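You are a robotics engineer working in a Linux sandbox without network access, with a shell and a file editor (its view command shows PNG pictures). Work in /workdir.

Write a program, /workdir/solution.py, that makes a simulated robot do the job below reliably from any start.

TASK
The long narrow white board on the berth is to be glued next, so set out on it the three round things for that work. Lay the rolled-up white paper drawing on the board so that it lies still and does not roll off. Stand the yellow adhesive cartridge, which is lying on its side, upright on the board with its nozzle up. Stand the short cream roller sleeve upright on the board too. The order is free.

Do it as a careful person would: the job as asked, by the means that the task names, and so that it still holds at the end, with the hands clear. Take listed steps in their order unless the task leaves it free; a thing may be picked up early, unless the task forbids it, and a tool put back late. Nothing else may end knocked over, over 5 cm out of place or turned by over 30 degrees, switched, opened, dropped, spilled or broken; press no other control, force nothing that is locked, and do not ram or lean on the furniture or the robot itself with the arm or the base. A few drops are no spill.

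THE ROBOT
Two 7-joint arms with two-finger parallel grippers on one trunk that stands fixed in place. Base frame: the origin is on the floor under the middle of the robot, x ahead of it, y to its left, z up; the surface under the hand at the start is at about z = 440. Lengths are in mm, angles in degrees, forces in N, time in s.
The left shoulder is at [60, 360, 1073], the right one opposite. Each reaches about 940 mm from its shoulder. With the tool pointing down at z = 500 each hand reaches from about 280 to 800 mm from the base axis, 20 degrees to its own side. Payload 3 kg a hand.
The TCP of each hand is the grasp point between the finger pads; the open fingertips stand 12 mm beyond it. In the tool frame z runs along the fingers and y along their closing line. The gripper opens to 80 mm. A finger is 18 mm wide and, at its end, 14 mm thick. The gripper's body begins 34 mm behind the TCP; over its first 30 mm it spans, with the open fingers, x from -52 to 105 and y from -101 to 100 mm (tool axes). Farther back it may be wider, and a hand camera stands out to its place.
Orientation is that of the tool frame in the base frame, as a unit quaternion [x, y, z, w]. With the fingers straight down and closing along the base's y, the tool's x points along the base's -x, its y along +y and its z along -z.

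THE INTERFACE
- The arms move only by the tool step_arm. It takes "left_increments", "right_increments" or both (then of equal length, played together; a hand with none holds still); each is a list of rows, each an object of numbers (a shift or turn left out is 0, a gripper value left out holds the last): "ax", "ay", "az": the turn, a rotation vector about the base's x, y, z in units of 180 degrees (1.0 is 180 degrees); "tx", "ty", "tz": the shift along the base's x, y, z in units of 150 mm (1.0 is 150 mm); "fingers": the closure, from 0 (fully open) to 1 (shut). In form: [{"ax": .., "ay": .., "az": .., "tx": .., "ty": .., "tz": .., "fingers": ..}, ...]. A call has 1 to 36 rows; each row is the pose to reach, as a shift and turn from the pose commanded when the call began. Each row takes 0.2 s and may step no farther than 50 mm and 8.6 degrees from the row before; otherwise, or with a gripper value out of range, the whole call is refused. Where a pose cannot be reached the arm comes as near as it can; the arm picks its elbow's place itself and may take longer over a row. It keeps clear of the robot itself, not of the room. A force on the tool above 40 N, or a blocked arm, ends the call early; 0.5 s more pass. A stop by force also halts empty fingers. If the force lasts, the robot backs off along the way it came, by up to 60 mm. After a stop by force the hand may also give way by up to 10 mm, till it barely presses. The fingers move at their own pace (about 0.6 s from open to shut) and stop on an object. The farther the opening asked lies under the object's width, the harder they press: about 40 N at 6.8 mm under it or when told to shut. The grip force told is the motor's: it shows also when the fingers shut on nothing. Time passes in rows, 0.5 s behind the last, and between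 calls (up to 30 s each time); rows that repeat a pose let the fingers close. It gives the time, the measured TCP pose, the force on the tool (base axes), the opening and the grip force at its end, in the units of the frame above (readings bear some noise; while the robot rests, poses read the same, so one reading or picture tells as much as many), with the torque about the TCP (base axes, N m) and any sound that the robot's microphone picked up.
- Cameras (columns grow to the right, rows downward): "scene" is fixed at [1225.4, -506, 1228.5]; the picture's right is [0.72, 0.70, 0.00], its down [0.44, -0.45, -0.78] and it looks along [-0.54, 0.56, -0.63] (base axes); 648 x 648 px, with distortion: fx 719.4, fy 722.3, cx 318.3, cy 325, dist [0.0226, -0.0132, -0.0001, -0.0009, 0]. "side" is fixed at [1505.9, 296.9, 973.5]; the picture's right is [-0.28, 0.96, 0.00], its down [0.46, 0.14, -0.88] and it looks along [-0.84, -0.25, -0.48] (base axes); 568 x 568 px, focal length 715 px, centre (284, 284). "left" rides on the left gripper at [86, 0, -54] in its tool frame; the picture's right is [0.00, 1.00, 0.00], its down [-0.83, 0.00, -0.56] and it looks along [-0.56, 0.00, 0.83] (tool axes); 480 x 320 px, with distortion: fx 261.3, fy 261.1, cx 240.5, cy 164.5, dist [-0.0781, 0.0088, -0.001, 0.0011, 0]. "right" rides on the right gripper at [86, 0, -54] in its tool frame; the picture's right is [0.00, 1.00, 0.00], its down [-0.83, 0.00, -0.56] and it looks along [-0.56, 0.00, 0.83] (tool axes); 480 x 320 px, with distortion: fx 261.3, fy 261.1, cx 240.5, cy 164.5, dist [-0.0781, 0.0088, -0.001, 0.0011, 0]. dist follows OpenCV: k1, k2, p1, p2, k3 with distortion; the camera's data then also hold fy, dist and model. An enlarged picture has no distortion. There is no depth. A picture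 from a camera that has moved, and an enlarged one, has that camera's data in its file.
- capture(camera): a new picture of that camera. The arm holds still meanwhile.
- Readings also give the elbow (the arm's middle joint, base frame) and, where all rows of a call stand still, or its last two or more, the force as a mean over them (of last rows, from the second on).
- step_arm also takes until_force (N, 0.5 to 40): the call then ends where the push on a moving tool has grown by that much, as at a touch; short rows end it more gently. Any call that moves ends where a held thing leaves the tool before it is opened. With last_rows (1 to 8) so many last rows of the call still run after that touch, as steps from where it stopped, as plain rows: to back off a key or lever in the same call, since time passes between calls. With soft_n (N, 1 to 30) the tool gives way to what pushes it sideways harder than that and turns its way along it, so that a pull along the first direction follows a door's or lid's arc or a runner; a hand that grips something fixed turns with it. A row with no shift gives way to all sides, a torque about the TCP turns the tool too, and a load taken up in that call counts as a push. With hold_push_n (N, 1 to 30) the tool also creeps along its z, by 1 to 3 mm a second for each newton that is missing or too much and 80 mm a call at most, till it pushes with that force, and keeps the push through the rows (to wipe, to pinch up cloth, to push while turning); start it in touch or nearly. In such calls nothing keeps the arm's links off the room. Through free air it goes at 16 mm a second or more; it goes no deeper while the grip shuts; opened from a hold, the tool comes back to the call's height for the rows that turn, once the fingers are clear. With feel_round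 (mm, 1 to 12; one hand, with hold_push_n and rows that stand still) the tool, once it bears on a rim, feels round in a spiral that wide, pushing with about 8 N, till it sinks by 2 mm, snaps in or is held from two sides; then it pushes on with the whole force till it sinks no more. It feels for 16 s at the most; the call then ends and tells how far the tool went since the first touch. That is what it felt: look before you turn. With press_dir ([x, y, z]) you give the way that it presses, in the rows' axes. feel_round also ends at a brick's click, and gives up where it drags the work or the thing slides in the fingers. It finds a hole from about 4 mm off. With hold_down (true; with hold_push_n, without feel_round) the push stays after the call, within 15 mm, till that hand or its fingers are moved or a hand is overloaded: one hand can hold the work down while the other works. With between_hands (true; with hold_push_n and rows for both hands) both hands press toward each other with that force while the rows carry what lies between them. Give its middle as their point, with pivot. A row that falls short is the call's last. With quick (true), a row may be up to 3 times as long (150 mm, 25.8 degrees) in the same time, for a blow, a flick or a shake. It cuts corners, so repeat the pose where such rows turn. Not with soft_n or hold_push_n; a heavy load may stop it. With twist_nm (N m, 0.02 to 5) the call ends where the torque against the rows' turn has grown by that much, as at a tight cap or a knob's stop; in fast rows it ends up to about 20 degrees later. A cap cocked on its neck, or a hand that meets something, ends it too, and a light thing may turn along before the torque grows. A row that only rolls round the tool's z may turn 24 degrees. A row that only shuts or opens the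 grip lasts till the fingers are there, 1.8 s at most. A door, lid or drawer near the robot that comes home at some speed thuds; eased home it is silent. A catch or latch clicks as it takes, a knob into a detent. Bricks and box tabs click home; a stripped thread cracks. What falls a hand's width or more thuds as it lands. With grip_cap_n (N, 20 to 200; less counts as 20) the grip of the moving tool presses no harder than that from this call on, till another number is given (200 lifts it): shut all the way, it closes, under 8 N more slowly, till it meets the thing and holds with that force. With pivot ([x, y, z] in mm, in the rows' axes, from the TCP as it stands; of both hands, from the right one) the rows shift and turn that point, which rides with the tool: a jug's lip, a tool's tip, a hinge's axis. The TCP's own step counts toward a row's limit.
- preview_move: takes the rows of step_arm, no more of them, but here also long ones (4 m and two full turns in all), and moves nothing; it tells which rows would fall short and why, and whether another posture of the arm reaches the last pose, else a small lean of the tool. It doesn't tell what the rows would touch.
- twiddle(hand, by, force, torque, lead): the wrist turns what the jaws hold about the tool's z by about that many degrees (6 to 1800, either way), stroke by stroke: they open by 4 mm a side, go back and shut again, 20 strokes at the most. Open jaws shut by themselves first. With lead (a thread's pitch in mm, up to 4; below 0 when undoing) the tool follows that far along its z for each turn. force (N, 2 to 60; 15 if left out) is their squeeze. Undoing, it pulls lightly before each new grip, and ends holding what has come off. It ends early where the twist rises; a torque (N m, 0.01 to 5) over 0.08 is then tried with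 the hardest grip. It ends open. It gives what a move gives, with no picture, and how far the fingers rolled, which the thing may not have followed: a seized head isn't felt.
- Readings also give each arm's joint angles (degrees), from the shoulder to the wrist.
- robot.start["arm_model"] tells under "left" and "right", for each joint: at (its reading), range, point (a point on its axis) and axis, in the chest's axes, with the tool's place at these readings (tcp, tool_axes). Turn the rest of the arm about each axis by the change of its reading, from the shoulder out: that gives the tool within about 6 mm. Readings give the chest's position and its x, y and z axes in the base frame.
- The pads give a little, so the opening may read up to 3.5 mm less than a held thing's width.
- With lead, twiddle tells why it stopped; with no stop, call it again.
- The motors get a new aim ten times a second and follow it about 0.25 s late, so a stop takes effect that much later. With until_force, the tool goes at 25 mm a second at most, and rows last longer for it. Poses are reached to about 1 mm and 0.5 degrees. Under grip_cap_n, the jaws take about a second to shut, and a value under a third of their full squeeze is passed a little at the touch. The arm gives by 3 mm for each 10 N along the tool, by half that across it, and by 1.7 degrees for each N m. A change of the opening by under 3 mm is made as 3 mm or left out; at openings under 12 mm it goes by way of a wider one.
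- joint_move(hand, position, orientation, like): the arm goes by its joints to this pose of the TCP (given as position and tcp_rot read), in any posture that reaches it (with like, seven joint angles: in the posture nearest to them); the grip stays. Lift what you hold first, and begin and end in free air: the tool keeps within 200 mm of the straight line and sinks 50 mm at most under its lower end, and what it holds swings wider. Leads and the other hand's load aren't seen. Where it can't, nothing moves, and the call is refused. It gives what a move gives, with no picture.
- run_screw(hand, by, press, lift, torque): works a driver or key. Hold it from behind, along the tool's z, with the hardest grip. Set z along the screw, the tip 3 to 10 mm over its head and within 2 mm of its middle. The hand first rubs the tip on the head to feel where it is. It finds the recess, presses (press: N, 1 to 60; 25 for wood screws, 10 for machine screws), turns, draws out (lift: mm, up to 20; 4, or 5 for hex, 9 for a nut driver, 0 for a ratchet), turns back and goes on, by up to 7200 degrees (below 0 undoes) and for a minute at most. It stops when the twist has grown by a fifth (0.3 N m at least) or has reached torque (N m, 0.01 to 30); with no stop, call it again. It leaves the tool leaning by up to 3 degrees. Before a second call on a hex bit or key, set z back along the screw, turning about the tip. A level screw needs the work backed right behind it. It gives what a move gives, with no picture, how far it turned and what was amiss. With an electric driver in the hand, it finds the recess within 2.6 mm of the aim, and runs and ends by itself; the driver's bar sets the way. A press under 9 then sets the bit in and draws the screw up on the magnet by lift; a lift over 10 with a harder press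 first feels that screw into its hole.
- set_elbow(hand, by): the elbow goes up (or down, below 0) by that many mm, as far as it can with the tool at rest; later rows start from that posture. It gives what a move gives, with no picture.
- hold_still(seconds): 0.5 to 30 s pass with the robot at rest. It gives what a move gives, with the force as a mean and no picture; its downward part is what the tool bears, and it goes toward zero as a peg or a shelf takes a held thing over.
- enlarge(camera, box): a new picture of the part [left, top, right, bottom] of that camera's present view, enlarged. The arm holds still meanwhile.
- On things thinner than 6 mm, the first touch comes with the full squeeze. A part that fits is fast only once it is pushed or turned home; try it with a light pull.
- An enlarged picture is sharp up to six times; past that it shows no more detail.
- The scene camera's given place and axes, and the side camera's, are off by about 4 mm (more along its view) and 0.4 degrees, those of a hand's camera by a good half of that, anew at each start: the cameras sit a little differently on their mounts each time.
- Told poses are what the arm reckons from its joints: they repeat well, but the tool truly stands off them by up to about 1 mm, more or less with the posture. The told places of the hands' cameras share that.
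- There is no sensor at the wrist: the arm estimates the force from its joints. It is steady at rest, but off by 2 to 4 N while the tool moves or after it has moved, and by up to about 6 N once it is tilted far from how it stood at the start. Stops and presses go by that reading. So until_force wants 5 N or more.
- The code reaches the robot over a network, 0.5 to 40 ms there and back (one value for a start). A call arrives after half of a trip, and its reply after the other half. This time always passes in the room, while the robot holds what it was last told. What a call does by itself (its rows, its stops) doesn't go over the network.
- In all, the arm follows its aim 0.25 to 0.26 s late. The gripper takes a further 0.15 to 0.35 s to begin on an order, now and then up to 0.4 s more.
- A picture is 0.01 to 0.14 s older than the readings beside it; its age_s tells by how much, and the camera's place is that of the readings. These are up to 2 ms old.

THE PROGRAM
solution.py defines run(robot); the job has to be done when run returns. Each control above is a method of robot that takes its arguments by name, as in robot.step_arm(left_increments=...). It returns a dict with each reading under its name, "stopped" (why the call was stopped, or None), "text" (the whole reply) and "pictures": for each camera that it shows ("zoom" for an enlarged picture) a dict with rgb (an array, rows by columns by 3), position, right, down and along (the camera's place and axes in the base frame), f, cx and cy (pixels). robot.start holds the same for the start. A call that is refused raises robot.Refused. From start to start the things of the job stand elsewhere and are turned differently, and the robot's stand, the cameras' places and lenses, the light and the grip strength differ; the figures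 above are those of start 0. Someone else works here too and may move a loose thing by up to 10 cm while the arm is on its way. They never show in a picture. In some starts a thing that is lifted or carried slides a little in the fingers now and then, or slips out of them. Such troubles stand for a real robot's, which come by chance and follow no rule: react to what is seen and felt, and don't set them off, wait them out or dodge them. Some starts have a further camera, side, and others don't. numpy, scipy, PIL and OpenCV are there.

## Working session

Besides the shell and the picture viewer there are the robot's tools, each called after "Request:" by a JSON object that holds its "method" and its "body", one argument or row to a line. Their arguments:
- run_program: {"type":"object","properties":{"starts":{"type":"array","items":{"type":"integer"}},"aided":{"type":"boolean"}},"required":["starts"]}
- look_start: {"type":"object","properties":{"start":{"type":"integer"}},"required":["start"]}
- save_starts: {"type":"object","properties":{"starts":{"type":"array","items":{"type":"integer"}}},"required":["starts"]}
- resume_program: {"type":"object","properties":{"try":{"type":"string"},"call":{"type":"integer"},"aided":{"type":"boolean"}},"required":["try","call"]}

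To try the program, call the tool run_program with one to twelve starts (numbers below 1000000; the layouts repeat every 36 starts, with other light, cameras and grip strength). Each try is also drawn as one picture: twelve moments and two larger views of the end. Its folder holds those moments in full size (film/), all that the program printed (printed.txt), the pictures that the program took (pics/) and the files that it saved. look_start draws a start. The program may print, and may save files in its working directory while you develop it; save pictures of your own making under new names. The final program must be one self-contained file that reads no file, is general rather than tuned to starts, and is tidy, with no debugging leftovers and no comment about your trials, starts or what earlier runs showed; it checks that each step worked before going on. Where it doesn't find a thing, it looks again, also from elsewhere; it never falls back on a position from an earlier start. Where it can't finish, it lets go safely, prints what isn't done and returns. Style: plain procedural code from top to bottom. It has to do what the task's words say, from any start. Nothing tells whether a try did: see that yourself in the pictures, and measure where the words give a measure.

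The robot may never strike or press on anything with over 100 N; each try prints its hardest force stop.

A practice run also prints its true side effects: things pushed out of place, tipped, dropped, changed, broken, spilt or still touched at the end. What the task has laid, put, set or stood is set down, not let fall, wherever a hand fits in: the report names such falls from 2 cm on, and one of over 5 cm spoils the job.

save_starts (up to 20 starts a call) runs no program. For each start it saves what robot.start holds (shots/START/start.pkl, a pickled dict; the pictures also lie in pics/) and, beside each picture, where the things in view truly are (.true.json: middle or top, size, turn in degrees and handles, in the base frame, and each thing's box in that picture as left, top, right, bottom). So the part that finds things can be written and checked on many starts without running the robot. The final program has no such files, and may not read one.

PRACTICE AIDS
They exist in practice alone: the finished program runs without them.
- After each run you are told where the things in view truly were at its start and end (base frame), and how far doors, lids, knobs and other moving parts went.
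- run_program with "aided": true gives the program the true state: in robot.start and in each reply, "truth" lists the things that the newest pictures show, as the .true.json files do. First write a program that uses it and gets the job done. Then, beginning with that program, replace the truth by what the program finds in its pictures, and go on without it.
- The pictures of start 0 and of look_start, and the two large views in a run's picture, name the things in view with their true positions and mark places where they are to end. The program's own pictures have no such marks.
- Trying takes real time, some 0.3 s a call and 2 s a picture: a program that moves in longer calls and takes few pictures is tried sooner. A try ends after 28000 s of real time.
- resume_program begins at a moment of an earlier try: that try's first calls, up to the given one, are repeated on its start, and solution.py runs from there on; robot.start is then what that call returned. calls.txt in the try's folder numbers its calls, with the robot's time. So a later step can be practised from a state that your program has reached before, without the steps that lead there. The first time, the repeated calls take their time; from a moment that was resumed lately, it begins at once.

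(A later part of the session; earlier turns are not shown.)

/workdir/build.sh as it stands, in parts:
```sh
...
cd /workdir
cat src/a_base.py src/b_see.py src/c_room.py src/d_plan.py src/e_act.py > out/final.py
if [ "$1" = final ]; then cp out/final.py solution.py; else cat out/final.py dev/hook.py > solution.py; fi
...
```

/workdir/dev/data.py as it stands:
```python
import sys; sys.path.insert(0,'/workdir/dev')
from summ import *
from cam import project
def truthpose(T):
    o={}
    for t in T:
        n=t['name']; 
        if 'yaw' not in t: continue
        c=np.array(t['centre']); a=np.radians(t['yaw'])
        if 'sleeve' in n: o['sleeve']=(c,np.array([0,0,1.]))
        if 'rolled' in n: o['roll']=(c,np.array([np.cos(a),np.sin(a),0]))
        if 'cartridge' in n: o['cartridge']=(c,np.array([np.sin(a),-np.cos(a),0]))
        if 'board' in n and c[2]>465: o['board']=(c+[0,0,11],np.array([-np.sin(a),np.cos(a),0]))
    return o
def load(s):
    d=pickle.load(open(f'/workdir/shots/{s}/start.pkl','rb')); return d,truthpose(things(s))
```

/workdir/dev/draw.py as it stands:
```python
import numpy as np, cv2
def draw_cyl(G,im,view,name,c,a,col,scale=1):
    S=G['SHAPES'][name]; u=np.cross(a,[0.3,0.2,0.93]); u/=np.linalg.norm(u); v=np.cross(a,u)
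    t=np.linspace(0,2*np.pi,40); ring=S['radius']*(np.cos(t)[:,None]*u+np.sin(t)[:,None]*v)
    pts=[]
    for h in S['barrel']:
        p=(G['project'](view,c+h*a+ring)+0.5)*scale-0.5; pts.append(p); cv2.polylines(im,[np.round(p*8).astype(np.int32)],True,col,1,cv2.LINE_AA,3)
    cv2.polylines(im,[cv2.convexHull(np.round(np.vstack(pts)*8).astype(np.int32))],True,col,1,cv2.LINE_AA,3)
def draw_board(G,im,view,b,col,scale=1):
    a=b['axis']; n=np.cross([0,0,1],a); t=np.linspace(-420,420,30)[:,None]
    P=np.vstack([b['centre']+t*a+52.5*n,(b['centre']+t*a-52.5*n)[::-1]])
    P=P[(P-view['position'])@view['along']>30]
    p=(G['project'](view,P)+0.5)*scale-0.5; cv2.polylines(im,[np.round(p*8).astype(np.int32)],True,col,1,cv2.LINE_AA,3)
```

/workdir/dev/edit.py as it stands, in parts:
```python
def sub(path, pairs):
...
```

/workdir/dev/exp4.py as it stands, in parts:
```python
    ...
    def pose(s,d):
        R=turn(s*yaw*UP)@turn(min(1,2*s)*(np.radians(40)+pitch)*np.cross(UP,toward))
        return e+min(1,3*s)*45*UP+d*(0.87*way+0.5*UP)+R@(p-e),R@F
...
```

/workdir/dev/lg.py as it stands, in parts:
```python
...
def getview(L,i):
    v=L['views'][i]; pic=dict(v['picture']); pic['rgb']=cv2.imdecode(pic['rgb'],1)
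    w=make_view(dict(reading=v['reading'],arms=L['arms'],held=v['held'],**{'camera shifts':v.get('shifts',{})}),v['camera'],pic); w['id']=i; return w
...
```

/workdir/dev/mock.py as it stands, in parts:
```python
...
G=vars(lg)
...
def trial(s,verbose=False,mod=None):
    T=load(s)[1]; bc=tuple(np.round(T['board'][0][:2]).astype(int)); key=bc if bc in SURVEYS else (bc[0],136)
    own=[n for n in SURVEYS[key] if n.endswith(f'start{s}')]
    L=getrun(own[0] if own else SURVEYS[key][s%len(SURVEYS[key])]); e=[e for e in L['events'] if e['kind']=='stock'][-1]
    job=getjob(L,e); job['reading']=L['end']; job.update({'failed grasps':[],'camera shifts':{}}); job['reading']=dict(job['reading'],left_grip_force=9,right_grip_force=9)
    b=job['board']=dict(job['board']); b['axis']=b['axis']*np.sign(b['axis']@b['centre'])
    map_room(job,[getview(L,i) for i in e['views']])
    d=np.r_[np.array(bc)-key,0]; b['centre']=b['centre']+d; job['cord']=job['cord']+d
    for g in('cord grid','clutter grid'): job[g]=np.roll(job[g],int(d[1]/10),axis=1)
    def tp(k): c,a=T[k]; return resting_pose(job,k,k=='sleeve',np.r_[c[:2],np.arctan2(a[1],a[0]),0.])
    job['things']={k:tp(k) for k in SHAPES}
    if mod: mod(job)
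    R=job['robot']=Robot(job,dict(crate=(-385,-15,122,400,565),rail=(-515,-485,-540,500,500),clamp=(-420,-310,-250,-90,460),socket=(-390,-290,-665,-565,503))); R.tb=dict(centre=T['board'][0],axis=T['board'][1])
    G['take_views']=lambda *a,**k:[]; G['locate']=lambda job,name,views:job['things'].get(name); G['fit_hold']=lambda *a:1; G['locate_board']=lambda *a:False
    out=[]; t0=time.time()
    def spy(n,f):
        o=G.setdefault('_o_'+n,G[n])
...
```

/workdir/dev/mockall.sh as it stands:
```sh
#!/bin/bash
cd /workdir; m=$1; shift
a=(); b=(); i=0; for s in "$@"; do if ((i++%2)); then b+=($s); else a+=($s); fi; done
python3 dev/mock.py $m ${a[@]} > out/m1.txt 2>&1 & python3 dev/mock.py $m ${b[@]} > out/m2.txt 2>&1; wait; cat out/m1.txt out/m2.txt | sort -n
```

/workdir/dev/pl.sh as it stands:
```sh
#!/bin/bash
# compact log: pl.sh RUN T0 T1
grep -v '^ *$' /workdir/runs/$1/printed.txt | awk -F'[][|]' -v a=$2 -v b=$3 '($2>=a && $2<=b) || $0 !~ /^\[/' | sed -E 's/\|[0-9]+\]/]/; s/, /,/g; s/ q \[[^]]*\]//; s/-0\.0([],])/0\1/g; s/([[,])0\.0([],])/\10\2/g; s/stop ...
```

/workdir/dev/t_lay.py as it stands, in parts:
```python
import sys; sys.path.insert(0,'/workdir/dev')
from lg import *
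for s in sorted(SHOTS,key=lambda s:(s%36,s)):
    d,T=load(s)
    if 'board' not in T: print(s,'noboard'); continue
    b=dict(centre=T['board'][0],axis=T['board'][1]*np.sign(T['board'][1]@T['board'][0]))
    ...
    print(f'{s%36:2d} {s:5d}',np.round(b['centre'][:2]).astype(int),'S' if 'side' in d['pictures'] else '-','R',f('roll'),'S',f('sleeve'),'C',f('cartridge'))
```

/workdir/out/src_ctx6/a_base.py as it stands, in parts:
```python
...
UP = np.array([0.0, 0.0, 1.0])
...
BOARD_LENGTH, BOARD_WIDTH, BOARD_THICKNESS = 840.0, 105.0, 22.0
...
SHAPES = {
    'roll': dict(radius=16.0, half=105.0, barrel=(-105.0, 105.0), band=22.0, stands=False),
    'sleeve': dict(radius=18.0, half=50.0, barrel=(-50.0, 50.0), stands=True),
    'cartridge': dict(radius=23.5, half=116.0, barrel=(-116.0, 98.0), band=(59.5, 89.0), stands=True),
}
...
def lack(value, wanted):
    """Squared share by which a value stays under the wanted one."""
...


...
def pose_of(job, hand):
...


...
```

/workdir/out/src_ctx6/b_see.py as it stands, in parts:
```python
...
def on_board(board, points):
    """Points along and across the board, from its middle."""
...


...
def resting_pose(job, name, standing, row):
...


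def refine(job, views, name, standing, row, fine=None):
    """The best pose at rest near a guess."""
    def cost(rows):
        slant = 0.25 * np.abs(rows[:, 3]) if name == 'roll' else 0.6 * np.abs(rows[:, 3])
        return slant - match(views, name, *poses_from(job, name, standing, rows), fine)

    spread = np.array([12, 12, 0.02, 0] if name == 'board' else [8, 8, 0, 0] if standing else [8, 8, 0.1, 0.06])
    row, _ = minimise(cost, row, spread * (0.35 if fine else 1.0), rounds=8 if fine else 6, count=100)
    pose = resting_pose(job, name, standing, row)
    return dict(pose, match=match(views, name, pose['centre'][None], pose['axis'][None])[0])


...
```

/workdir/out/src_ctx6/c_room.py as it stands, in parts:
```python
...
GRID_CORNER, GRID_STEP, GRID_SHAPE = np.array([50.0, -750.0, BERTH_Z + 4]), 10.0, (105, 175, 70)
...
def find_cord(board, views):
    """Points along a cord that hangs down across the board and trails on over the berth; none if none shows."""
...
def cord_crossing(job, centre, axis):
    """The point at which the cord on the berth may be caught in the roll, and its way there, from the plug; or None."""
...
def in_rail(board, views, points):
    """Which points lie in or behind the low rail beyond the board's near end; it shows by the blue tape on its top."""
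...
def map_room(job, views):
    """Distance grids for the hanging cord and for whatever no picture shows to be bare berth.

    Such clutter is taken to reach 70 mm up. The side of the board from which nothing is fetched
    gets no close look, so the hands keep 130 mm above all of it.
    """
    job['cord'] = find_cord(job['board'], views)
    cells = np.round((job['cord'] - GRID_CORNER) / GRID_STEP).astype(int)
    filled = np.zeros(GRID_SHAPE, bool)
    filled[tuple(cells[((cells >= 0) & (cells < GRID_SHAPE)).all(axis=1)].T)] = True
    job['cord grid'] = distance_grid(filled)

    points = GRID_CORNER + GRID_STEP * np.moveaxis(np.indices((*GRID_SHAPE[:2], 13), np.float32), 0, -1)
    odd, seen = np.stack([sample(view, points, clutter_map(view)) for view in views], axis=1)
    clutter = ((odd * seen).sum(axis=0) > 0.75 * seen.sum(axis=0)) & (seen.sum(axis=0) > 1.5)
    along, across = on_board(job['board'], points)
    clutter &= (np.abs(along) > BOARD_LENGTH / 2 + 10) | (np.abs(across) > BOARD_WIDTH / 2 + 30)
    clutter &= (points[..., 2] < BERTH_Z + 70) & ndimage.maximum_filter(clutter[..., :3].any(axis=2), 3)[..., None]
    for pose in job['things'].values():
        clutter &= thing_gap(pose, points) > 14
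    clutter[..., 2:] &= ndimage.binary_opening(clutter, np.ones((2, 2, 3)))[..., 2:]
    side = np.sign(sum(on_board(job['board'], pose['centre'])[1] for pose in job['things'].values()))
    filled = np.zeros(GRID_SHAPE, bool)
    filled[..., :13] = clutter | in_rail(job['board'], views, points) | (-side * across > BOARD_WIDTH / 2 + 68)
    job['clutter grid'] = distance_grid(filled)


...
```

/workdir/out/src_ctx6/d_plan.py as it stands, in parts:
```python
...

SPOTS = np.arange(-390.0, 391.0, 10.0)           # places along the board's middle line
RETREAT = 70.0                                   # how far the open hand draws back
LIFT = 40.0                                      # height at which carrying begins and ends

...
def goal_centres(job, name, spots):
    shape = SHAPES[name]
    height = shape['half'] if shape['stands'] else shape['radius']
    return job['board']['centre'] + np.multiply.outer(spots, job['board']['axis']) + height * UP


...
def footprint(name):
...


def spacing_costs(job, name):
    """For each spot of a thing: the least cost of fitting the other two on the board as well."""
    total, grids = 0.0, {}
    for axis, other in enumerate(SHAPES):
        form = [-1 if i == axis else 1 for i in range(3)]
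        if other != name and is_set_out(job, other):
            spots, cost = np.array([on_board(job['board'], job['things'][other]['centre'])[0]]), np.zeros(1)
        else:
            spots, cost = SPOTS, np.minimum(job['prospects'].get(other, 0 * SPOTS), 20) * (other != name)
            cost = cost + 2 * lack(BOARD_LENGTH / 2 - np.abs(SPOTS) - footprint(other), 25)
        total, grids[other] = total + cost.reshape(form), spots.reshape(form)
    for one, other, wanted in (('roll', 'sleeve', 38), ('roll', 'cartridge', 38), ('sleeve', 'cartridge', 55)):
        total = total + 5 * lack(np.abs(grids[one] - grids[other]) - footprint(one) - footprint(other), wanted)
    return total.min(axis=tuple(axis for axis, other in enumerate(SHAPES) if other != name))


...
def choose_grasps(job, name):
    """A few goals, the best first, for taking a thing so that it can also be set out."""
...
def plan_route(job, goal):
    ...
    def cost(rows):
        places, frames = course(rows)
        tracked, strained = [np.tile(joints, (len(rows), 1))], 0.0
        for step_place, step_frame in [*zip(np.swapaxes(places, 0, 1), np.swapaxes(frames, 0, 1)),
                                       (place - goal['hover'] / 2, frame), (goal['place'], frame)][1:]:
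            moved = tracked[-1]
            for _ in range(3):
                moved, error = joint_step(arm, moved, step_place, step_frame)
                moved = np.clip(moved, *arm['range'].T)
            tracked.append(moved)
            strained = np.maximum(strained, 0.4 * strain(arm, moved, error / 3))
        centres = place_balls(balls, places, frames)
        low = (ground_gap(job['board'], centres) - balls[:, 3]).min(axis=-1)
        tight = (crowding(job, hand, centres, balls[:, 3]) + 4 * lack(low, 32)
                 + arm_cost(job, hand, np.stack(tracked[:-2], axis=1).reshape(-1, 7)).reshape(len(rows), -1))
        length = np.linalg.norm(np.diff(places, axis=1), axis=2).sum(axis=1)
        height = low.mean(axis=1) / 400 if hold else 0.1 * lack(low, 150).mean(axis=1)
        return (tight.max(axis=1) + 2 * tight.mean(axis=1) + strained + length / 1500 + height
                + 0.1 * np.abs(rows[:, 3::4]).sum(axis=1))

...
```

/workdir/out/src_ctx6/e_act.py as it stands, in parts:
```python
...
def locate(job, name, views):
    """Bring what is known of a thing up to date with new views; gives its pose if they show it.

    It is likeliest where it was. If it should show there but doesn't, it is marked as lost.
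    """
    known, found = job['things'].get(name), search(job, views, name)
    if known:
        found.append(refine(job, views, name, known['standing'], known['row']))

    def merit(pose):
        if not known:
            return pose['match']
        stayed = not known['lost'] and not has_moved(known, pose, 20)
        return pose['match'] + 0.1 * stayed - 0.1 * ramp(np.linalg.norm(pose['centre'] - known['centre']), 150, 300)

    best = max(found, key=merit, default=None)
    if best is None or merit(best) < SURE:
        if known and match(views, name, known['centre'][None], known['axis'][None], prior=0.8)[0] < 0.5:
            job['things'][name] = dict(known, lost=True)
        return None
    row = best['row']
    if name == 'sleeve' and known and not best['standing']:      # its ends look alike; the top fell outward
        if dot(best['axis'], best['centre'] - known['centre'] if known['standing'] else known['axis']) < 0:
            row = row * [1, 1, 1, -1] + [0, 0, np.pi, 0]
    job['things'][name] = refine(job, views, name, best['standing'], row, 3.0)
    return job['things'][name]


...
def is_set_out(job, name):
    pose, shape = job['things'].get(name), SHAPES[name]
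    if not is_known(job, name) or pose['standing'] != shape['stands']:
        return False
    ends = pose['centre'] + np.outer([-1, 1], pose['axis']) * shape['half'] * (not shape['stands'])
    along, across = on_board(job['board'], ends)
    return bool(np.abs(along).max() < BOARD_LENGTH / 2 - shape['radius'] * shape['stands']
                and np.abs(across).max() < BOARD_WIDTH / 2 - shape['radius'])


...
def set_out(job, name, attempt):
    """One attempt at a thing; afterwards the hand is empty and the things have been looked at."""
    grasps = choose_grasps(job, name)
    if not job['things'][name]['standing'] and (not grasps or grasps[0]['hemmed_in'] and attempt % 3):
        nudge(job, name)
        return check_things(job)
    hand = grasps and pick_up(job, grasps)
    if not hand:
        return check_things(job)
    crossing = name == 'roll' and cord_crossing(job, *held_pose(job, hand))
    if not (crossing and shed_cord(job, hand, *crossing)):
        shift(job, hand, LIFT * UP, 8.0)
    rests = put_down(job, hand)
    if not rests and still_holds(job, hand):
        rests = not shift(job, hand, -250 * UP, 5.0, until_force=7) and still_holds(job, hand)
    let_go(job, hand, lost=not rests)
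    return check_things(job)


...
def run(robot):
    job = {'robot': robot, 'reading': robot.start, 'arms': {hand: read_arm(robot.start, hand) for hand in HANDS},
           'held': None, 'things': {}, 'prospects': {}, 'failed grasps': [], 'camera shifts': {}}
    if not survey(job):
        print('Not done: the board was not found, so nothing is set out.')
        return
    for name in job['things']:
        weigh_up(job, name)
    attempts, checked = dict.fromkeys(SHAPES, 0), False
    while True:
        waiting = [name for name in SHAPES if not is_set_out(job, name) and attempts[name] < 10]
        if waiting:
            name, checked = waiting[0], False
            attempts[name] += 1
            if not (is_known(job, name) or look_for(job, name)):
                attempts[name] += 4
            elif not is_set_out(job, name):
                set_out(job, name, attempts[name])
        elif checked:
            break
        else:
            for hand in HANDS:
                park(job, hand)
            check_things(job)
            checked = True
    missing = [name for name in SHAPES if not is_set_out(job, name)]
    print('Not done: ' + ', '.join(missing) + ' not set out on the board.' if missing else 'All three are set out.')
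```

```bash
cd /workdir && python3 dev/t_lay.py 2>&1 | awk '!s[$1]++' ; cat dev/lg.py | head -60
```

```text
 0     0 [650 186] S R [-163, -375] z466 145 S [-8, -337] z490 C [-173, -154] z463 162
 1     1 [650 136] S R [-345, -365] z456 -22 S [-6, -320] z490 C [-173, -154] z463 162
 2     2 [700 136] S R [-258, -476] z456 13 S [5, -341] z490 C [-173, -154] z463 162
 3     3 [700 186] S R [-388, -431] z456 -73 S [-9, -337] z490 C [-173, -154] z463 162
 4     4 [650 136] S R [-262, -511] z465 161 S [7, -316] z490 C [-173, -154] z463 162
 5     5 [650 136] S R [-259, -513] z456 95 S [14, -317] z490 C [-173, -154] z463 162
 6     6 [650 136] S R [-176, -341] z456 74 S [2, -282] z490 C [-173, -154] z463 162
 7     7 [700 136] S R [-215, -365] z456 113 S [-8, -385] z490 C [-173, -154] z463 162
 8     8 [700 136] S R [-222, -513] z468 162 S [-9, -318] z490 C [-173, -154] z463 162
 9     9 [700 136] S R [-472, -442] z456 90 S [9, -376] z490 C [-173, -154] z463 162
10    10 [700  86] S R [-367, -437] z456 -2 S [-6, -262] z490 C [-173, -154] z463 162
11    11 [700 136] S R [-295, -397] z456 -70 S [1, -238] z490 C [-173, -154] z463 162
12    12 [650 136] S R [-278, -457] z456 -72 S [15, -169] z490 C [-173, -154] z463 162
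13    13 [399 591] S R [-381, -421] z456 128 S [22, -148] z490 C [-173, -154] z463 -153
14    14 [700 186] S R [-184, -336] z456 55 S [-7, -251] z490 C [-173, -154] z463 162
15    15 [700  86] S R [-153, -324] z466 174 S [25, -273] z490 C [-173, -154] z463 162
16    16 [650 186] S R [-315, -403] z456 -11 S [6, -293] z490 C [-173, -154] z463 162
17    17 [650 186] S R [-163, -318] z464 31 S [18, -129] z490 C [-173, -154] z463 162
18    18 [700 136] S R [-220, -473] z466 -78 S [18, -185] z490 C [-173, -154] z463 162
19    19 [650 136] S R [-318, -410] z456 158 S [18, -121] z490 C [-173, -154] z463 162
20    56 [650 136] S R [-169, -391] z467 155 S [19, -212] z490 C [-173, -154] z463 162
21    21 [650 186] S R [-367, -392] z456 30 S [24, -423] z490 C [-173, -154] z463 162
22    22 [650 136] S R [-249, -412] z456 123 S [18, -294] z490 C [-173, -154] z463 162
23    23 [650 186] S R [-219, -449] z468 -175 S [18, -403] z490 C [-173, -154] z463 162
24    60 [650  86] S R [-268, -471] z456 -74 S [28, -141] z490 C [-173, -154] z463 162
25    25 [650 136] S R [-325, -392] z456 49 S [7, -327] z490 C [-173, -154] z463 162
26    26 [650 136] S R [-286, -422] z456 -84 S [16, -403] z490 C [-173, -154] z463 162
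27    27 [650  86] S R [-281, -405] z456 -16 S [1, -329] z490 C [-173, -154] z463 162
28    28 [700 136] S R [-200, -382] z456 -165 S [17, -251] z490 C [-173, -154] z463 162
29  1001 [650  86] S R [-155, -336] z461 -13 S [34, -186] z490 C [-173, -154] z463 162
30    30 [650 136] S R [-303, -440] z456 55 S [17, -211] z490 C [-173, -154] z463 162
31    31 [650 136] S R [-335, -437] z456 65 S [28, -126] z490 C [-173, -154] z463 162
32    32 [650 136] S R [-330, -349] z456 -27 S [27, -422] z490 C [-173, -154] z463 162
33    33 [650 136] S R [-344, -395] z456 104 S [13, -160] z490 C [-173, -154] z463 162
34    34 [650 136] S R [-368, -433] z456 29 S [-10, -319] z490 C [-173, -154] z463 162
35    35 [650 136] S R [-309, -421] z456 -146 S [11, -313] z490 C [-173, -154] z463 162
import sys,pickle,glob,json,time,re; sys.path.insert(0,'/workdir/dev')
import os; os.chdir('/workdir')
exec(''.join(open(f).read() for f in sorted(glob.glob('/workdir/src/*.py'))))
import draw
from data import load,S as SHOTS
def getrun(r):
    p=sorted(glob.glob(f'/workdir/runs/{r}*' if '_' in str(r) else f'/workdir/runs/*_start{r}'))[-1]
    if '_' in str(r) and os.path.isdir(f'/workdir/runs/{r}'): p=f'/workdir/runs/{r}'
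    L=pickle.load(open(p+'/log.pkl','rb')); L['path']=p; L['s']=int(re.findall(r'start(\d+)',p)[0])
    L['arms']={h:read_arm(L['start'],h) for h in HANDS}; return L
def getview(L,i):
    v=L['views'][i]; pic=dict(v['picture']); pic['rgb']=cv2.imdecode(pic['rgb'],1)
    w=make_view(dict(reading=v['reading'],arms=L['arms'],held=v['held'],**{'camera shifts':v.get('shifts',{})}),v['camera'],pic); w['id']=i; return w
def getjob(L,e,i=None):
    i=e['views'][0] if i is None else i
    b=e['board']; b=b and dict(b,axis=b['axis']*np.sign(b['axis']@b['centre']))
    return dict(reading=L['views'][i]['reading'],arms=L['arms'],board=b,things=dict(e['things']),held=e['held'],prospects={})
def truth(L): return load(L['s']%36)[1]
def overlay(L,i,e,job=None):
    v=getview(L,i); im=v['rgb'].copy(); G=globals()
    if e.get('board'): draw.draw_board(G,im,v,e['board'],(0,200,255))
    for p in e['things'].values(): draw.draw_cyl(G,im,v,p['name'],p['centre'],p['axis'],(255,0,0))
    if e.get('held') and e.get('hand'):
        p,F=pose_of(dict(reading=L['views'][i]['reading']),e['hand']); h=e['held']; draw.draw_cyl(G,im,v,h['name'],p+F@h['centre'],F@h['axis'],(0,255,0))
    if e.get('cord') is not None and len(e['cord']):
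        for p in project(v,e['cord'][::4]): cv2.circle(im,(int(p[0]),int(p[1])),1,(255,0,255),-1)
    cv2.putText(im,f"{L['s']}:{i} {e['kind']}",(5,20),0,0.6,(255,0,0),2)
    return im
def sheet(ims,name='out/a.png',cols=3,w=480,h=320):
    out=[]
    for im in ims:
        k=min(w/im.shape[1],h/im.shape[0]); r=cv2.resize(im,None,fx=k,fy=k,interpolation=cv2.INTER_AREA); c=np.zeros((h,w,3),np.uint8); c[:r.shape[0],:r.shape[1]]=r[:h,:w]; out.append(c)
    while len(out)%cols: out.append(out[0]*0)
    cv2.imwrite(name,np.vstack([np.hstack(out[i:i+cols]) for i in range(0,len(out),cols)])[...,::-1])
if __name__=='__main__':
    ims=[]
    for arg in sys.argv[1:]:
        r,ids=arg.split(':'); L=getrun(r)
        for i in map(int,ids.split(',')):
            es=[e for e in L['events'] if i in e['views']]
            ims.append(overlay(L,i,es[-1] if es else dict(kind='',things={})))
    sheet(ims)
```

```bash
cd /workdir && for r in 025_start126 025_start144 025_start159 025_start137; do echo == $r; grep -n "shed\|placings" runs/$r/printed.txt | head -3 | cut -c1-140; t=$(grep "placings" runs/$r/printed.txt | head -1 | awk -F'[][|]' '{print $2}'); dev/pl.sh $r $t $((t+32)) 130 | grep -v "loc \|route" | head -12; done
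```

```text
== 025_start126
38:[69|280] shed True [528, -418, 473] [0.44, 0.9, 0.0]
39:[69|280] placings [(0.87, -130, [-0.0, -0.0, -1.0], [-1.0, -0.1, 0.0]), (6.18, -290, [0.0, 0.0, -1.0], [1.0, 0.1, 0.0])]
64:[120|447] placings [(0.57, -130, [-0.0, -0.0, -1.0], [-1.0, -0.1, 0.0]), (4.6, -150, [0.0, 0.0, -1.0], [1.0, 0.1, 0.0])]
[69] shed True [528,-418,473] [0.44,0.9,0]
[69] placings [(0.87,-130,[0,0,-1.0],[-1.0,-0.1,0]),(6.18,-290,[0,0.0,-1.0],[1.0,0.1,0])]
[74] send r 14 [456,-5,580] z [-0.2,0.3,-0.9] e1 w 30.4 g 18 F [0,1,0] 
[78] send r 13 [460,120,542] z [0,0.0,-1.0] e1 w 30.4 g 17 F [0,0,0] 
[82] send r 12 [530,124,520] z [0,0,-1.0] e0 w 30.4 g 17 F [0,2,1] 
[83] send r 13 [531,125,517] z [0,0.0,-1.0] e29 w 30.4 g 17 F [0,2,1] STOP4: force
[84] send r 12 [531,125,514] z [0,0,-1.0] e26 w 30.4 g 17 F [1,2,1] STOP4: force
[85] send r 11 [530,124,512] z [0,0,-1.0] e24 w 30.4 g 18 F [0,2,2] STOP3: force
[87] send r 3 [530,124,512] z [0,0,-1.0] e0 w 37.4 g 0 F [0,2,1] 
[88] send r 3 [530,124,512] z [0,0,-1.0] e0 w 54.4 g 0 F [0,2,1] 
[90] send r 6 [530,124,582] z [0,0,-1.0] e1 w 54.4 g 0 F [1,2,0] 
[92] grasps roll [('l',0.72,[-40,0,2],[0.1,0,-1.0],[-1.0,0.1,-0.1]),('r',0.73,[-40,0,2],[0.1,0,-1.0],[-1.0,0.1,-0.1])]
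== 025_start144
39:[74|306] shed True [537, -215, 457] [0.39, 0.92, 0.0]
40:[74|306] placings [(1.45, -120, [-0.0, 0.0, -1.0], [-1.0, -0.1, 0.0]), (3.63, -290, [0.0, -0.0, -1.0], [1.0, 0.1, 0.0])]
64:[126|454] placings [(0.07, -280, [-0.0, 0.0, -1.0], [-1.0, 0.0, 0.0]), (0.11, -280, [-0.0, -0.0, -1.0], [-0.9, -0.5, 0.0])]
[74] shed True [537,-215,457] [0.39,0.92,0]
[74] placings [(1.45,-120,[0,0,-1.0],[-1.0,-0.1,0]),(3.63,-290,[0,0,-1.0],[1.0,0.1,0])]
[80] send l 13 [415,-6,565] z [0,0,-1.0] e0 w 29.9 g 20 F [1,-2,0] 
[83] send l 12 [418,167,541] z [0,0,-1.0] e1 w 29.9 g 21 F [-1,-2,0] 
[87] send l 12 [489,172,520] z [0,0,-1.0] e1 w 29.9 g 21 F [0,-2,1] 
[89] send l 13 [489,172,499] z [0,0,-1.0] e11 w 29.7 g 21 F [0,-2,4] STOP11: force
[91] send l 3 [489,172,499] z [0,0,-1.0] e1 w 36.7 g 0 F [0,-2,2] 
[93] send l 3 [489,172,499] z [0,0,-1.0] e0 w 53.9 g 0 F [1,-2,1] 
[94] send l 6 [488,172,568] z [0,0,-1.0] e1 w 53.9 g 0 F [-1,-3,-1] 
[96] grasps sleeve [('r',0.09,[0,0,32],[0,0,-1.0],[-1.0,0,0.0]),('r',0.12,[0,0,32],[0,0,-1.0],[-0.9,0.5,0])]
All three are set out.
== 025_start159
36:[71|303] shed True [647, -256, 467] [0.37, 0.93, 0.0]
37:[71|304] placings [(0.21, -110, [-0.0, 0.0, -1.0], [-1.0, -0.1, 0.0]), (4.35, -250, [0.0, -0.0, -1.0], [1.0, 0.1, 0.0])]
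104:[176|713] placings [(0.02, -140, [0.2, -0.0, -1.0], [-1.0, 0.0, -0.2]), (0.04, -140, [0.2, 0.1, -1.0], [-0.9, -0.5, -0.2])]
[71] shed True [647,-256,467] [0.37,0.93,0]
[71] placings [(0.21,-110,[0,0,-1.0],[-1.0,-0.1,0]),(4.35,-250,[0,0,-1.0],[1.0,0.1,0])]
[78] send r 23 [478,69,542] z [0,0,-1.0] e0 w 30.8 g 21 F [-1,1,0] 
[83] send r 12 [548,74,520] z [0,0,-1.0] e0 w 30.8 g 20 F [-1,1,0] 
[84] send r 13 [548,74,517] z [0,0,-1.0] e29 w 30.8 g 20 F [-1,1,1] STOP4: force
[85] send r 12 [548,74,514] z [0,0,-1.0] e26 w 30.4 g 20 F [0,-1,0] STOP4: force
[87] send r 11 [548,74,511] z [0,0,-1.0] e23 w 30.4 g 20 F [0,0,1] STOP4: force
[88] send r 3 [547,74,511] z [0,0,-1.0] e1 w 37.6 g 0 F [0,0,2] 
[90] send r 3 [547,74,511] z [0,0,-1.0] e0 w 53.6 g 0 F [-1,1,2] 
[91] send r 6 [547,74,581] z [0,0,-1.0] e0 w 53.6 g 0 F [0,0,1] 
[93] grasps roll []
[93] nudged
== 025_start137
36:[71|234] shed True [595, -280, 480] [0.38, 0.93, 0.0]
37:[71|234] placings [(0.22, -110, [-0.0, -0.0, -1.0], [-1.0, -0.1, 0.0]), (4.43, -290, [0.0, 0.0, -1.0], [1.0, 0.1, 0.0])]
108:[172|573] placings [(0.2, -370, [-0.9, 0.5, -0.0], [-0.0, 0.0, 1.0]), (0.21, -370, [-0.5, 0.9, -0.0], [-0.0, 0.0, 1.0])]
[71] shed True [595,-280,480] [0.38,0.93,0]
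[71] placings [(0.22,-110,[0,0,-1.0],[-1.0,-0.1,0]),(4.43,-290,[0,0.0,-1.0],[1.0,0.1,0])]
[78] send r 24 [429,69,542] z [0,0.0,-1.0] e1 w 30.4 g 20 F [0,-1,0] 
[82] send r 12 [499,73,520] z [0,0.0,-1.0] e1 w 30.1 g 20 F [-1,-2,0] 
[84] send r 13 [499,73,503] z [0,0,-1.0] e15 w 30.1 g 20 F [0,0,2] STOP9: force
[85] send r 3 [499,73,503] z [0,0,-1.0] e0 w 37.3 g 0 F [0,0,0] 
[87] send r 3 [499,74,503] z [0,0,-1.0] e1 w 54.3 g 0 F [0,0,0] 
[88] send r 6 [499,73,573] z [0,0,-1.0] e1 w 54.3 g 0 F [0,-1,0] 
[90] grasps sleeve []
[90] nudged
[98] grasps sleeve []
[98] nudged
```

```bash
cd /workdir && cat > out/ed1.py <<'EOF'
import sys; sys.path.insert(0,'/workdir/dev')
from edit import sub
sub('src/c_room.py',[
("""    Such clutter is taken to reach 70 mm up. The side of the board from which nothing is fetched
    gets no close look, so the hands keep 130 mm above all of it.
    \"\"\"
    job['cord'] = find_cord(job['board'], views)
    cells = np.round((job['cord'] - GRID_CORNER) / GRID_STEP).astype(int)
""","""    A cord that is caught in the roll will sag once it is freed, so all below it counts as cord.
    Clutter is taken to reach 70 mm up. The side of the board from which nothing is fetched
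    gets no close look, so the hands keep 130 mm above all of it.
    \"\"\"
    job['cord'], roll = find_cord(job['board'], views), job['things'].get('roll')
    job['caught'] = bool(roll and cord_crossing(job, roll['centre'], roll['axis']))
    sags = np.arange(0, 101 if job['caught'] else 1, GRID_STEP)
    cells = np.round((job['cord'] - sags[:, None, None] * UP - GRID_CORNER) / GRID_STEP).astype(int).reshape(-1, 3)
"""),
("""    side = np.sign(sum(on_board(job['board'], pose['centre'])[1] for pose in job['things'].values()))
""","""    job['side'] = np.sign(sum(on_board(job['board'], pose['centre'])[1] for pose in job['things'].values()))
"""),
("""in_rail(job['board'], views, points) | (-side * across > BOARD_WIDTH / 2 + 68)""",
 """in_rail(job['board'], views, points) | (-job['side'] * across > BOARD_WIDTH / 2 + 68)"""),
])
sub('src/d_plan.py',[
("""SPOTS = np.arange(-390.0, 391.0, 10.0)           # places along the board's middle line
""","""SPOTS = np.arange(-390.0, 391.0, 10.0)           # places along the board
LANES = dict(roll=18.0, sleeve=-22.0, cartridge=14.0)      # staggered across it, toward the side they come from
"""),
("""    return job['board']['centre'] + np.multiply.outer(spots, job['board']['axis']) + height * UP
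""","""    lane = job['side'] * LANES[name] * np.cross(UP, job['board']['axis'])
    return job['board']['centre'] + np.multiply.outer(spots, job['board']['axis']) + lane + height * UP
"""),
("""    for one, other, wanted in (('roll', 'sleeve', 38), ('roll', 'cartridge', 38), ('sleeve', 'cartridge', 55)):
        total = total + 5 * lack(np.abs(grids[one] - grids[other]) - footprint(one) - footprint(other), wanted)
""","""    for one, other, wanted in (('roll', 'sleeve', 36), ('roll', 'cartridge', 38), ('sleeve', 'cartridge', 45)):
        radii = SHAPES[one]['radius'] + SHAPES[other]['radius']
        along = np.abs(grids[one] - grids[other]) - footprint(one) - footprint(other) + radii
        total = total + 5 * lack(np.hypot(np.maximum(along, 0), LANES[one] - LANES[other]) - radii, wanted)
"""),
])
sub('src/e_act.py',[
("""                and np.abs(across).max() < BOARD_WIDTH / 2 - shape['radius'])""",
 """                and np.abs(across).max() < BOARD_WIDTH / 2 - 0.7 * shape['radius'])"""),
("""    for _ in range(3):
        before = pose_of(job, hand)[0][2]""","""    for _ in range(9):
        before = pose_of(job, hand)[0][2]"""),
])
EOF
python3 out/ed1.py; sed -n 1,5p dev/mkresume.py; grep -n "for name in SHAPES:" dev/mock.py
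```

```text
# builds solution.py that starts the whole program afresh from a resumed moment of run argv[1]
import sys,pickle,numpy as np
L=pickle.load(open(f'/workdir/runs/{sys.argv[1]}/log.pkl','rb')); s=L['start']
cams=sorted({v['camera'] for v in L['views']})
def plain(x):
63:    for name in SHAPES:
```

```bash
cd /workdir && cat > out/ed2.py <<'EOF'
import sys; sys.path.insert(0,'/workdir/dev')
from edit import sub
sub('src/b_see.py',[
("""def refine(job, views, name, standing, row, fine=None):""","""def end_for_end(row):
    return row * [1, 1, 1, -1] + [0, 0, np.pi, 0]


def refine(job, views, name, standing, row, fine=None):"""),
])
sub('src/e_act.py',[
("row = row * [1, 1, 1, -1] + [0, 0, np.pi, 0]","row = end_for_end(row)"),
("""    grasps = choose_grasps(job, name)
    if not job['things'][name]['standing'] and (not grasps or grasps[0]['hemmed_in'] and attempt % 3):
""","""    pose, grasps = job['things'][name], choose_grasps(job, name)
    if name == 'sleeve' and not pose['standing'] and not grasps:             # it stands as well on its other end
        job['things'][name] = resting_pose(job, name, False, end_for_end(pose['row']))
        grasps = choose_grasps(job, name)
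    if not pose['standing'] and (not grasps or grasps[0]['hemmed_in'] and attempt % 3):
"""),
("""    attempts, checked = dict.fromkeys(SHAPES, 0), False
    while True:
        waiting = [name for name in SHAPES if not is_set_out(job, name) and attempts[name] < 10]
        if waiting:
            name, checked = waiting[0], False
""","""    order = sorted(SHAPES, key=lambda name: name == 'roll' and job['caught'])       # a freed cord sweeps the berth
    attempts, checked = dict.fromkeys(SHAPES, 0), False
    while True:
        waiting = [name for name in order if not is_set_out(job, name) and attempts[name] < 12]
        if waiting:
            name, checked = min(waiting, key=lambda name: attempts[name] // 4), False
"""),
])
sub('dev/mock.py',[
("""    map_room(job,[getview(L,i) for i in e['views']])
    d=np.r_[np.array(bc)-key,0]; b['centre']=b['centre']+d; job['cord']=job['cord']+d
""","""    d=np.r_[np.array(bc)-key,0]; oc=G.setdefault('_oc',G['cord_crossing'])
    G['cord_crossing']=lambda job,c,a:oc(job,T['roll'][0]-d,T['roll'][1])
    map_room(job,[getview(L,i) for i in e['views']]); G['cord_crossing']=oc
    b['centre']=b['centre']+d; job['cord']=job['cord']+d
"""),
("    for name in SHAPES:\n        for _ in range(3):","    for name in sorted(SHAPES,key=lambda name:name=='roll' and job['caught']):\n        for _ in range(3):"),
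])
EOF
python3 out/ed2.py && ./build.sh && dev/mockall.sh v 0 15 17 4 8 18 23 1028 1001 1 7 13
```

```text
1508 out/final.py
 0 nYY | S r1.9 h[-0.0, 0.0, 32.0] z[-0.0, 0.0, -1.0] x[-1.0, 0.0, 0.0] r0.1 @-320 1.9 z[-0.0, 0.0, -1.0] x[-1.0, 0.0, 0.0] r0.5 | C r2.7 h[3.0, 0.0, 2.0] z[-0.0, 0.0, -1.0] x[-1.0, 0.3, 0.0] r0.2 @-380 2.5 z[-0.2, 1.0, 0.0] x[0.0, -0.0, 1.0] r2.2 r1.1 | R r8.6 h[-80.0, 0.0, 2.0] z[0.0, 0.0, -1.0] x[-0.8, 0.6, 0.0] r0.2 shedTruez[0.2, 0.6, -0.7] @none | roll none NUDGE | roll none NUDGE r0.3 || cord21r+ mg0 sh121 rows313 35s
 1 YYY | R r2.2 h[0.0, 0.0, 2.0] z[-0.2, 0.1, -1.0] x[-0.9, 0.4, 0.2] r0.2 @-190 2.1 z[-0.2, -0.0, -1.0] x[-1.0, -0.1, 0.2] r0.4 | S r2.2 h[-5.2, 0.0, 31.5] z[-0.2, 0.0, -1.0] x[-1.0, 0.0, 0.2] r0.3 @-330 2.2 z[-0.2, 0.0, -1.0] x[-1.0, 0.0, 0.2] r0.7 | C r3.5 h[-5.0, 0.0, 2.0] z[0.1, 0.2, -1.0] x[-1.0, 0.3, 0.0] r0.2 @-0 3.0 z[0.3, 0.9, 0.0] x[-0.0, -0.0, 1.0] r1.5 r0.3 || cord14r+ thin23s+ mg5 sh0 rows296 36s
 4 YYY | S r1.8 h[-5.2, 0.0, 31.5] z[-0.2, 0.0, -1.0] x[-1.0, 0.0, 0.2] r0.1 @-320 1.8 z[-0.2, 0.0, -1.0] x[-1.0, 0.0, 0.2] r0.5 | C r2.6 h[-5.0, 0.0, 2.0] z[-0.0, 0.0, -1.0] x[-1.0, 0.3, 0.0] r0.2 @-380 2.3 z[-0.3, 0.9, 0.0] x[0.0, -0.0, 1.0] r2.6 r1.1 | R r8.1 h[19.7, 0.0, 5.5] z[0.2, -0.1, -1.0] x[0.9, -0.3, 0.2] r0.5 shedTruez[0.2, 0.5, -0.8] @-290 7.4 z[-0.2, -0.0, -1.0] x[-1.0, -0.1, 0.2] r3.7 r0.9 || cord21r+ thin6r+ sock-14r-[405, -385, 458] mg0 sh90 rows354 45s
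 7 YYY | S r2.9 h[-0.0, 0.0, 32.0] z[-0.0, 0.0, -1.0] x[-1.0, 0.0, 0.0] r0.1 @-320 2.9 z[-0.0, 0.0, -1.0] x[-1.0, 0.0, 0.0] r0.6 | C l1.9 h[3.0, 0.0, 2.0] z[-0.0, 0.0, -1.0] x[-1.0, 0.3, 0.0] r0.3 r0.4 @-130 2.2 z[0.6, 0.8, 0.0] x[-0.0, -0.0, 1.0] r1.0 | R r8.1 h[40.0, 0.0, 2.0] z[0.0, -0.0, -1.0] x[0.4, -0.9, 0.0] r0.6 r0.3 shedTruez[0.2, 0.7, -0.7] @-300 7.7 z[-0.0, -0.0, -1.0] x[-1.0, -0.1, 0.0] r3.8 r0.4 || cord16r+ thin5r+ mg9 sh0 rows355 44s
 8 YYY | S r2.9 h[5.2, 0.0, 31.5] z[0.2, -0.0, -1.0] x[-1.0, 0.0, -0.2] r0.1 @-320 2.9 z[0.2, -0.0, -1.0] x[-1.0, 0.0, -0.2] r0.5 | C l1.9 h[3.0, 0.0, 2.0] z[-0.0, 0.0, -1.0] x[-1.0, 0.3, 0.0] r0.3 r0.4 @-130 2.2 z[0.6, 0.8, 0.0] x[-0.0, -0.0, 1.0] r1.0 | R r8.3 h[40.0, 0.0, 2.0] z[0.0, -0.0, -1.0] x[1.0, -0.3, 0.0] r0.6 r0.3 shedTruez[0.2, 0.7, -0.7] @-300 7.8 z[-0.0, -0.0, -1.0] x[-1.0, -0.1, 0.0] r3.8 r0.5 || cord20c+ thin5r+ sock-11r-[476, -379, 458] mg10 sh0 rows378 42s
13 YYY | R l2.4 h[-20.0, 0.0, 2.0] z[0.0, 0.0, -1.0] x[-0.6, 0.8, 0.0] r0.2 @160 0.7 z[0.0, -0.0, -1.0] x[0.7, 0.8, 0.0] r0.8 | S l0.5 h[15.0, 0.0, 28.0] z[-0.5, 0.1, -0.9] x[0.9, -0.2, -0.5] r0.2 @-200 0.2 z[-0.4, 0.3, -0.9] x[0.7, -0.4, -0.5] r0.5 | C l1.1 h[3.0, 0.0, 2.0] z[-0.0, 0.0, -1.0] x[-0.9, -0.5, 0.0] r0.1 @-280 0.6 z[-0.8, 0.6, 0.0] x[0.0, -0.0, 1.0] r1.1 r0.3 || cord9r- rail5r- sock20r+ mg10 sh0 rows304 33s
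15 nYY | S r3.2 h[5.2, 0.0, 31.5] z[0.2, -0.0, -1.0] x[-1.0, 0.0, -0.2] r0.1 @-320 3.1 z[0.2, -0.0, -1.0] x[-1.0, 0.0, -0.2] r0.5 | C l2.0 h[-5.0, 0.0, 2.0] z[-0.0, 0.0, -1.0] x[-1.0, 0.3, 0.0] r0.3 r0.5 @-140 3.0 z[0.6, 0.8, 0.0] x[-0.0, -0.0, 1.0] r1.2 | R r9.8 h[-80.0, 0.0, 2.0] z[-0.0, 0.0, -1.0] x[-1.0, 0.1, 0.0] r0.5 r0.3 shedTruez[0.1, 0.7, -0.7] @none | roll none NUDGE | roll none NUDGE r0.7 || cord14c+ mg0 sh241 rows354 41s
17 nYY | S l2.0 h[5.2, 0.0, 31.5] z[0.2, 0.0, -1.0] x[-1.0, -0.2, -0.2] r0.2 r0.4 @-170 2.0 z[0.2, 0.0, -1.0] x[-1.0, -0.2, -0.2] r0.4 | C l3.1 h[3.0, 0.0, 2.0] z[-0.0, 0.0, -1.0] x[-1.0, 0.3, 0.0] r0.1 @-370 3.0 z[-0.2, 1.0, 0.0] x[0.0, -0.0, 1.0] r0.8 | R r9.7 h[20.0, 0.0, 2.0] z[0.0, -0.0, -1.0] x[0.9, 0.5, 0.0] r0.4 r0.3 shedTruez[0.0, 0.7, -0.7] @none | R l9.3 h[80.0, 0.0, 2.0] z[0.2, 0.0, -1.0] x[-0.1, 1.0, 0.0] r0.4 r0.6 @90 7.8 z[-0.0, 0.2, -1.0] x[1.0, 0.1, 0.0] r5.9 @none | roll none NUDGE r0.5 || cord-1r-[716, 99, 502] mg0 sh160 rows467 57s
18 YYY | S r3.1 h[10.3, 0.0, 30.2] z[0.3, 0.1, -0.9] x[-0.9, -0.3, -0.3] r0.4 @-180 2.6 z[0.3, 0.2, -0.9] x[-0.7, -0.6, -0.3] r0.4 | C r2.4 h[3.0, 0.0, 2.0] z[-0.0, 0.0, -1.0] x[-1.0, 0.3, 0.0] r0.1 @-370 2.2 z[-0.8, 0.6, 0.0] x[0.0, -0.0, 1.0] r0.8 | roll none r0.5 NUDGE | roll none r0.2 NUDGE | R r8.4 h[19.7, 0.0, 5.5] z[0.0, -0.2, -1.0] x[0.2, -1.0, 0.2] r0.2 shedTruez[0.6, 0.2, -0.8] @-210 8.0 z[0.2, 0.0, -1.0] x[1.0, 0.1, 0.2] r5.1 r0.4 || cord10r- thin6r+ sock-9r-[442, -366, 468] mg0 sh12 rows508 31s
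23 YYY | S r2.0 h[5.2, 0.0, 31.5] z[0.2, -0.0, -1.0] x[-1.0, 0.0, -0.2] r0.2 @-170 2.0 z[0.2, -0.0, -1.0] x[-1.0, 0.0, -0.2] r0.5 | C r3.0 h[3.0, 0.0, 2.0] z[-0.0, 0.0, -1.0] x[-1.0, 0.3, 0.0] r0.1 @-370 2.9 z[-0.8, 0.6, 0.0] x[0.0, -0.0, 1.0] r0.9 | roll none r0.3 NUDGE | R r8.6 h[40.0, 0.0, 2.0] z[0.0, 0.0, -1.0] x[1.0, 0.1, 0.0] r0.2 shedTruez[0.0, 0.3, -1.0] @-190 9.2 z[0.0, 0.0, -1.0] x[1.0, 0.1, 0.0] r6.2 r0.5 || cord18r+ thin5r+ sock6r- mg0 sh189 rows400 31s
1001 YYY | S r2.3 h[-0.0, 0.0, 32.0] z[-0.0, 0.0, -1.0] x[-1.0, 0.0, 0.0] r0.1 @-320 2.3 z[-0.0, 0.0, -1.0] x[-1.0, 0.0, 0.0] r0.5 | C r2.6 h[3.0, 0.0, 2.0] z[-0.0, 0.0, -1.0] x[-1.0, 0.3, 0.0] r0.2 @-130 2.3 z[0.3, 0.9, 0.0] x[-0.0, -0.0, 1.0] r1.0 | R r8.8 h[40.0, 0.0, 2.0] z[0.0, -0.0, -1.0] x[1.0, -0.2, 0.0] r0.2 shedTruez[0.2, 0.5, -0.9] @-300 8.0 z[-0.0, 0.0, -1.0] x[-1.0, -0.1, 0.0] r3.8 r0.6 || thin5r+ mg0 sh206 rows320 37s
1028 YYY | S r1.9 h[5.2, 0.0, 31.5] z[0.2, -0.0, -1.0] x[-1.0, 0.0, -0.2] r0.1 @-170 1.9 z[0.2, -0.0, -1.0] x[-1.0, 0.0, -0.2] r0.4 | C r2.4 h[-5.0, 0.0, 2.0] z[-0.0, 0.0, -1.0] x[-1.0, 0.3, 0.0] r0.1 @-110 2.0 z[-0.2, 1.0, 0.0] x[0.0, -0.0, 1.0] r2.3 r2.3 r0.7 | R r9.4 h[-80.0, 0.0, 2.0] z[0.0, -0.0, -1.0] x[0.9, -0.3, 0.0] r0.3 shedTruez[0.3, 0.4, -0.9] @-190 8.8 z[0.0, 0.0, -1.0] x[1.0, 0.1, 0.0] r5.2 r1.4 || cord10r+ thin5r+ mg0 sh86 rows327 41s
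```

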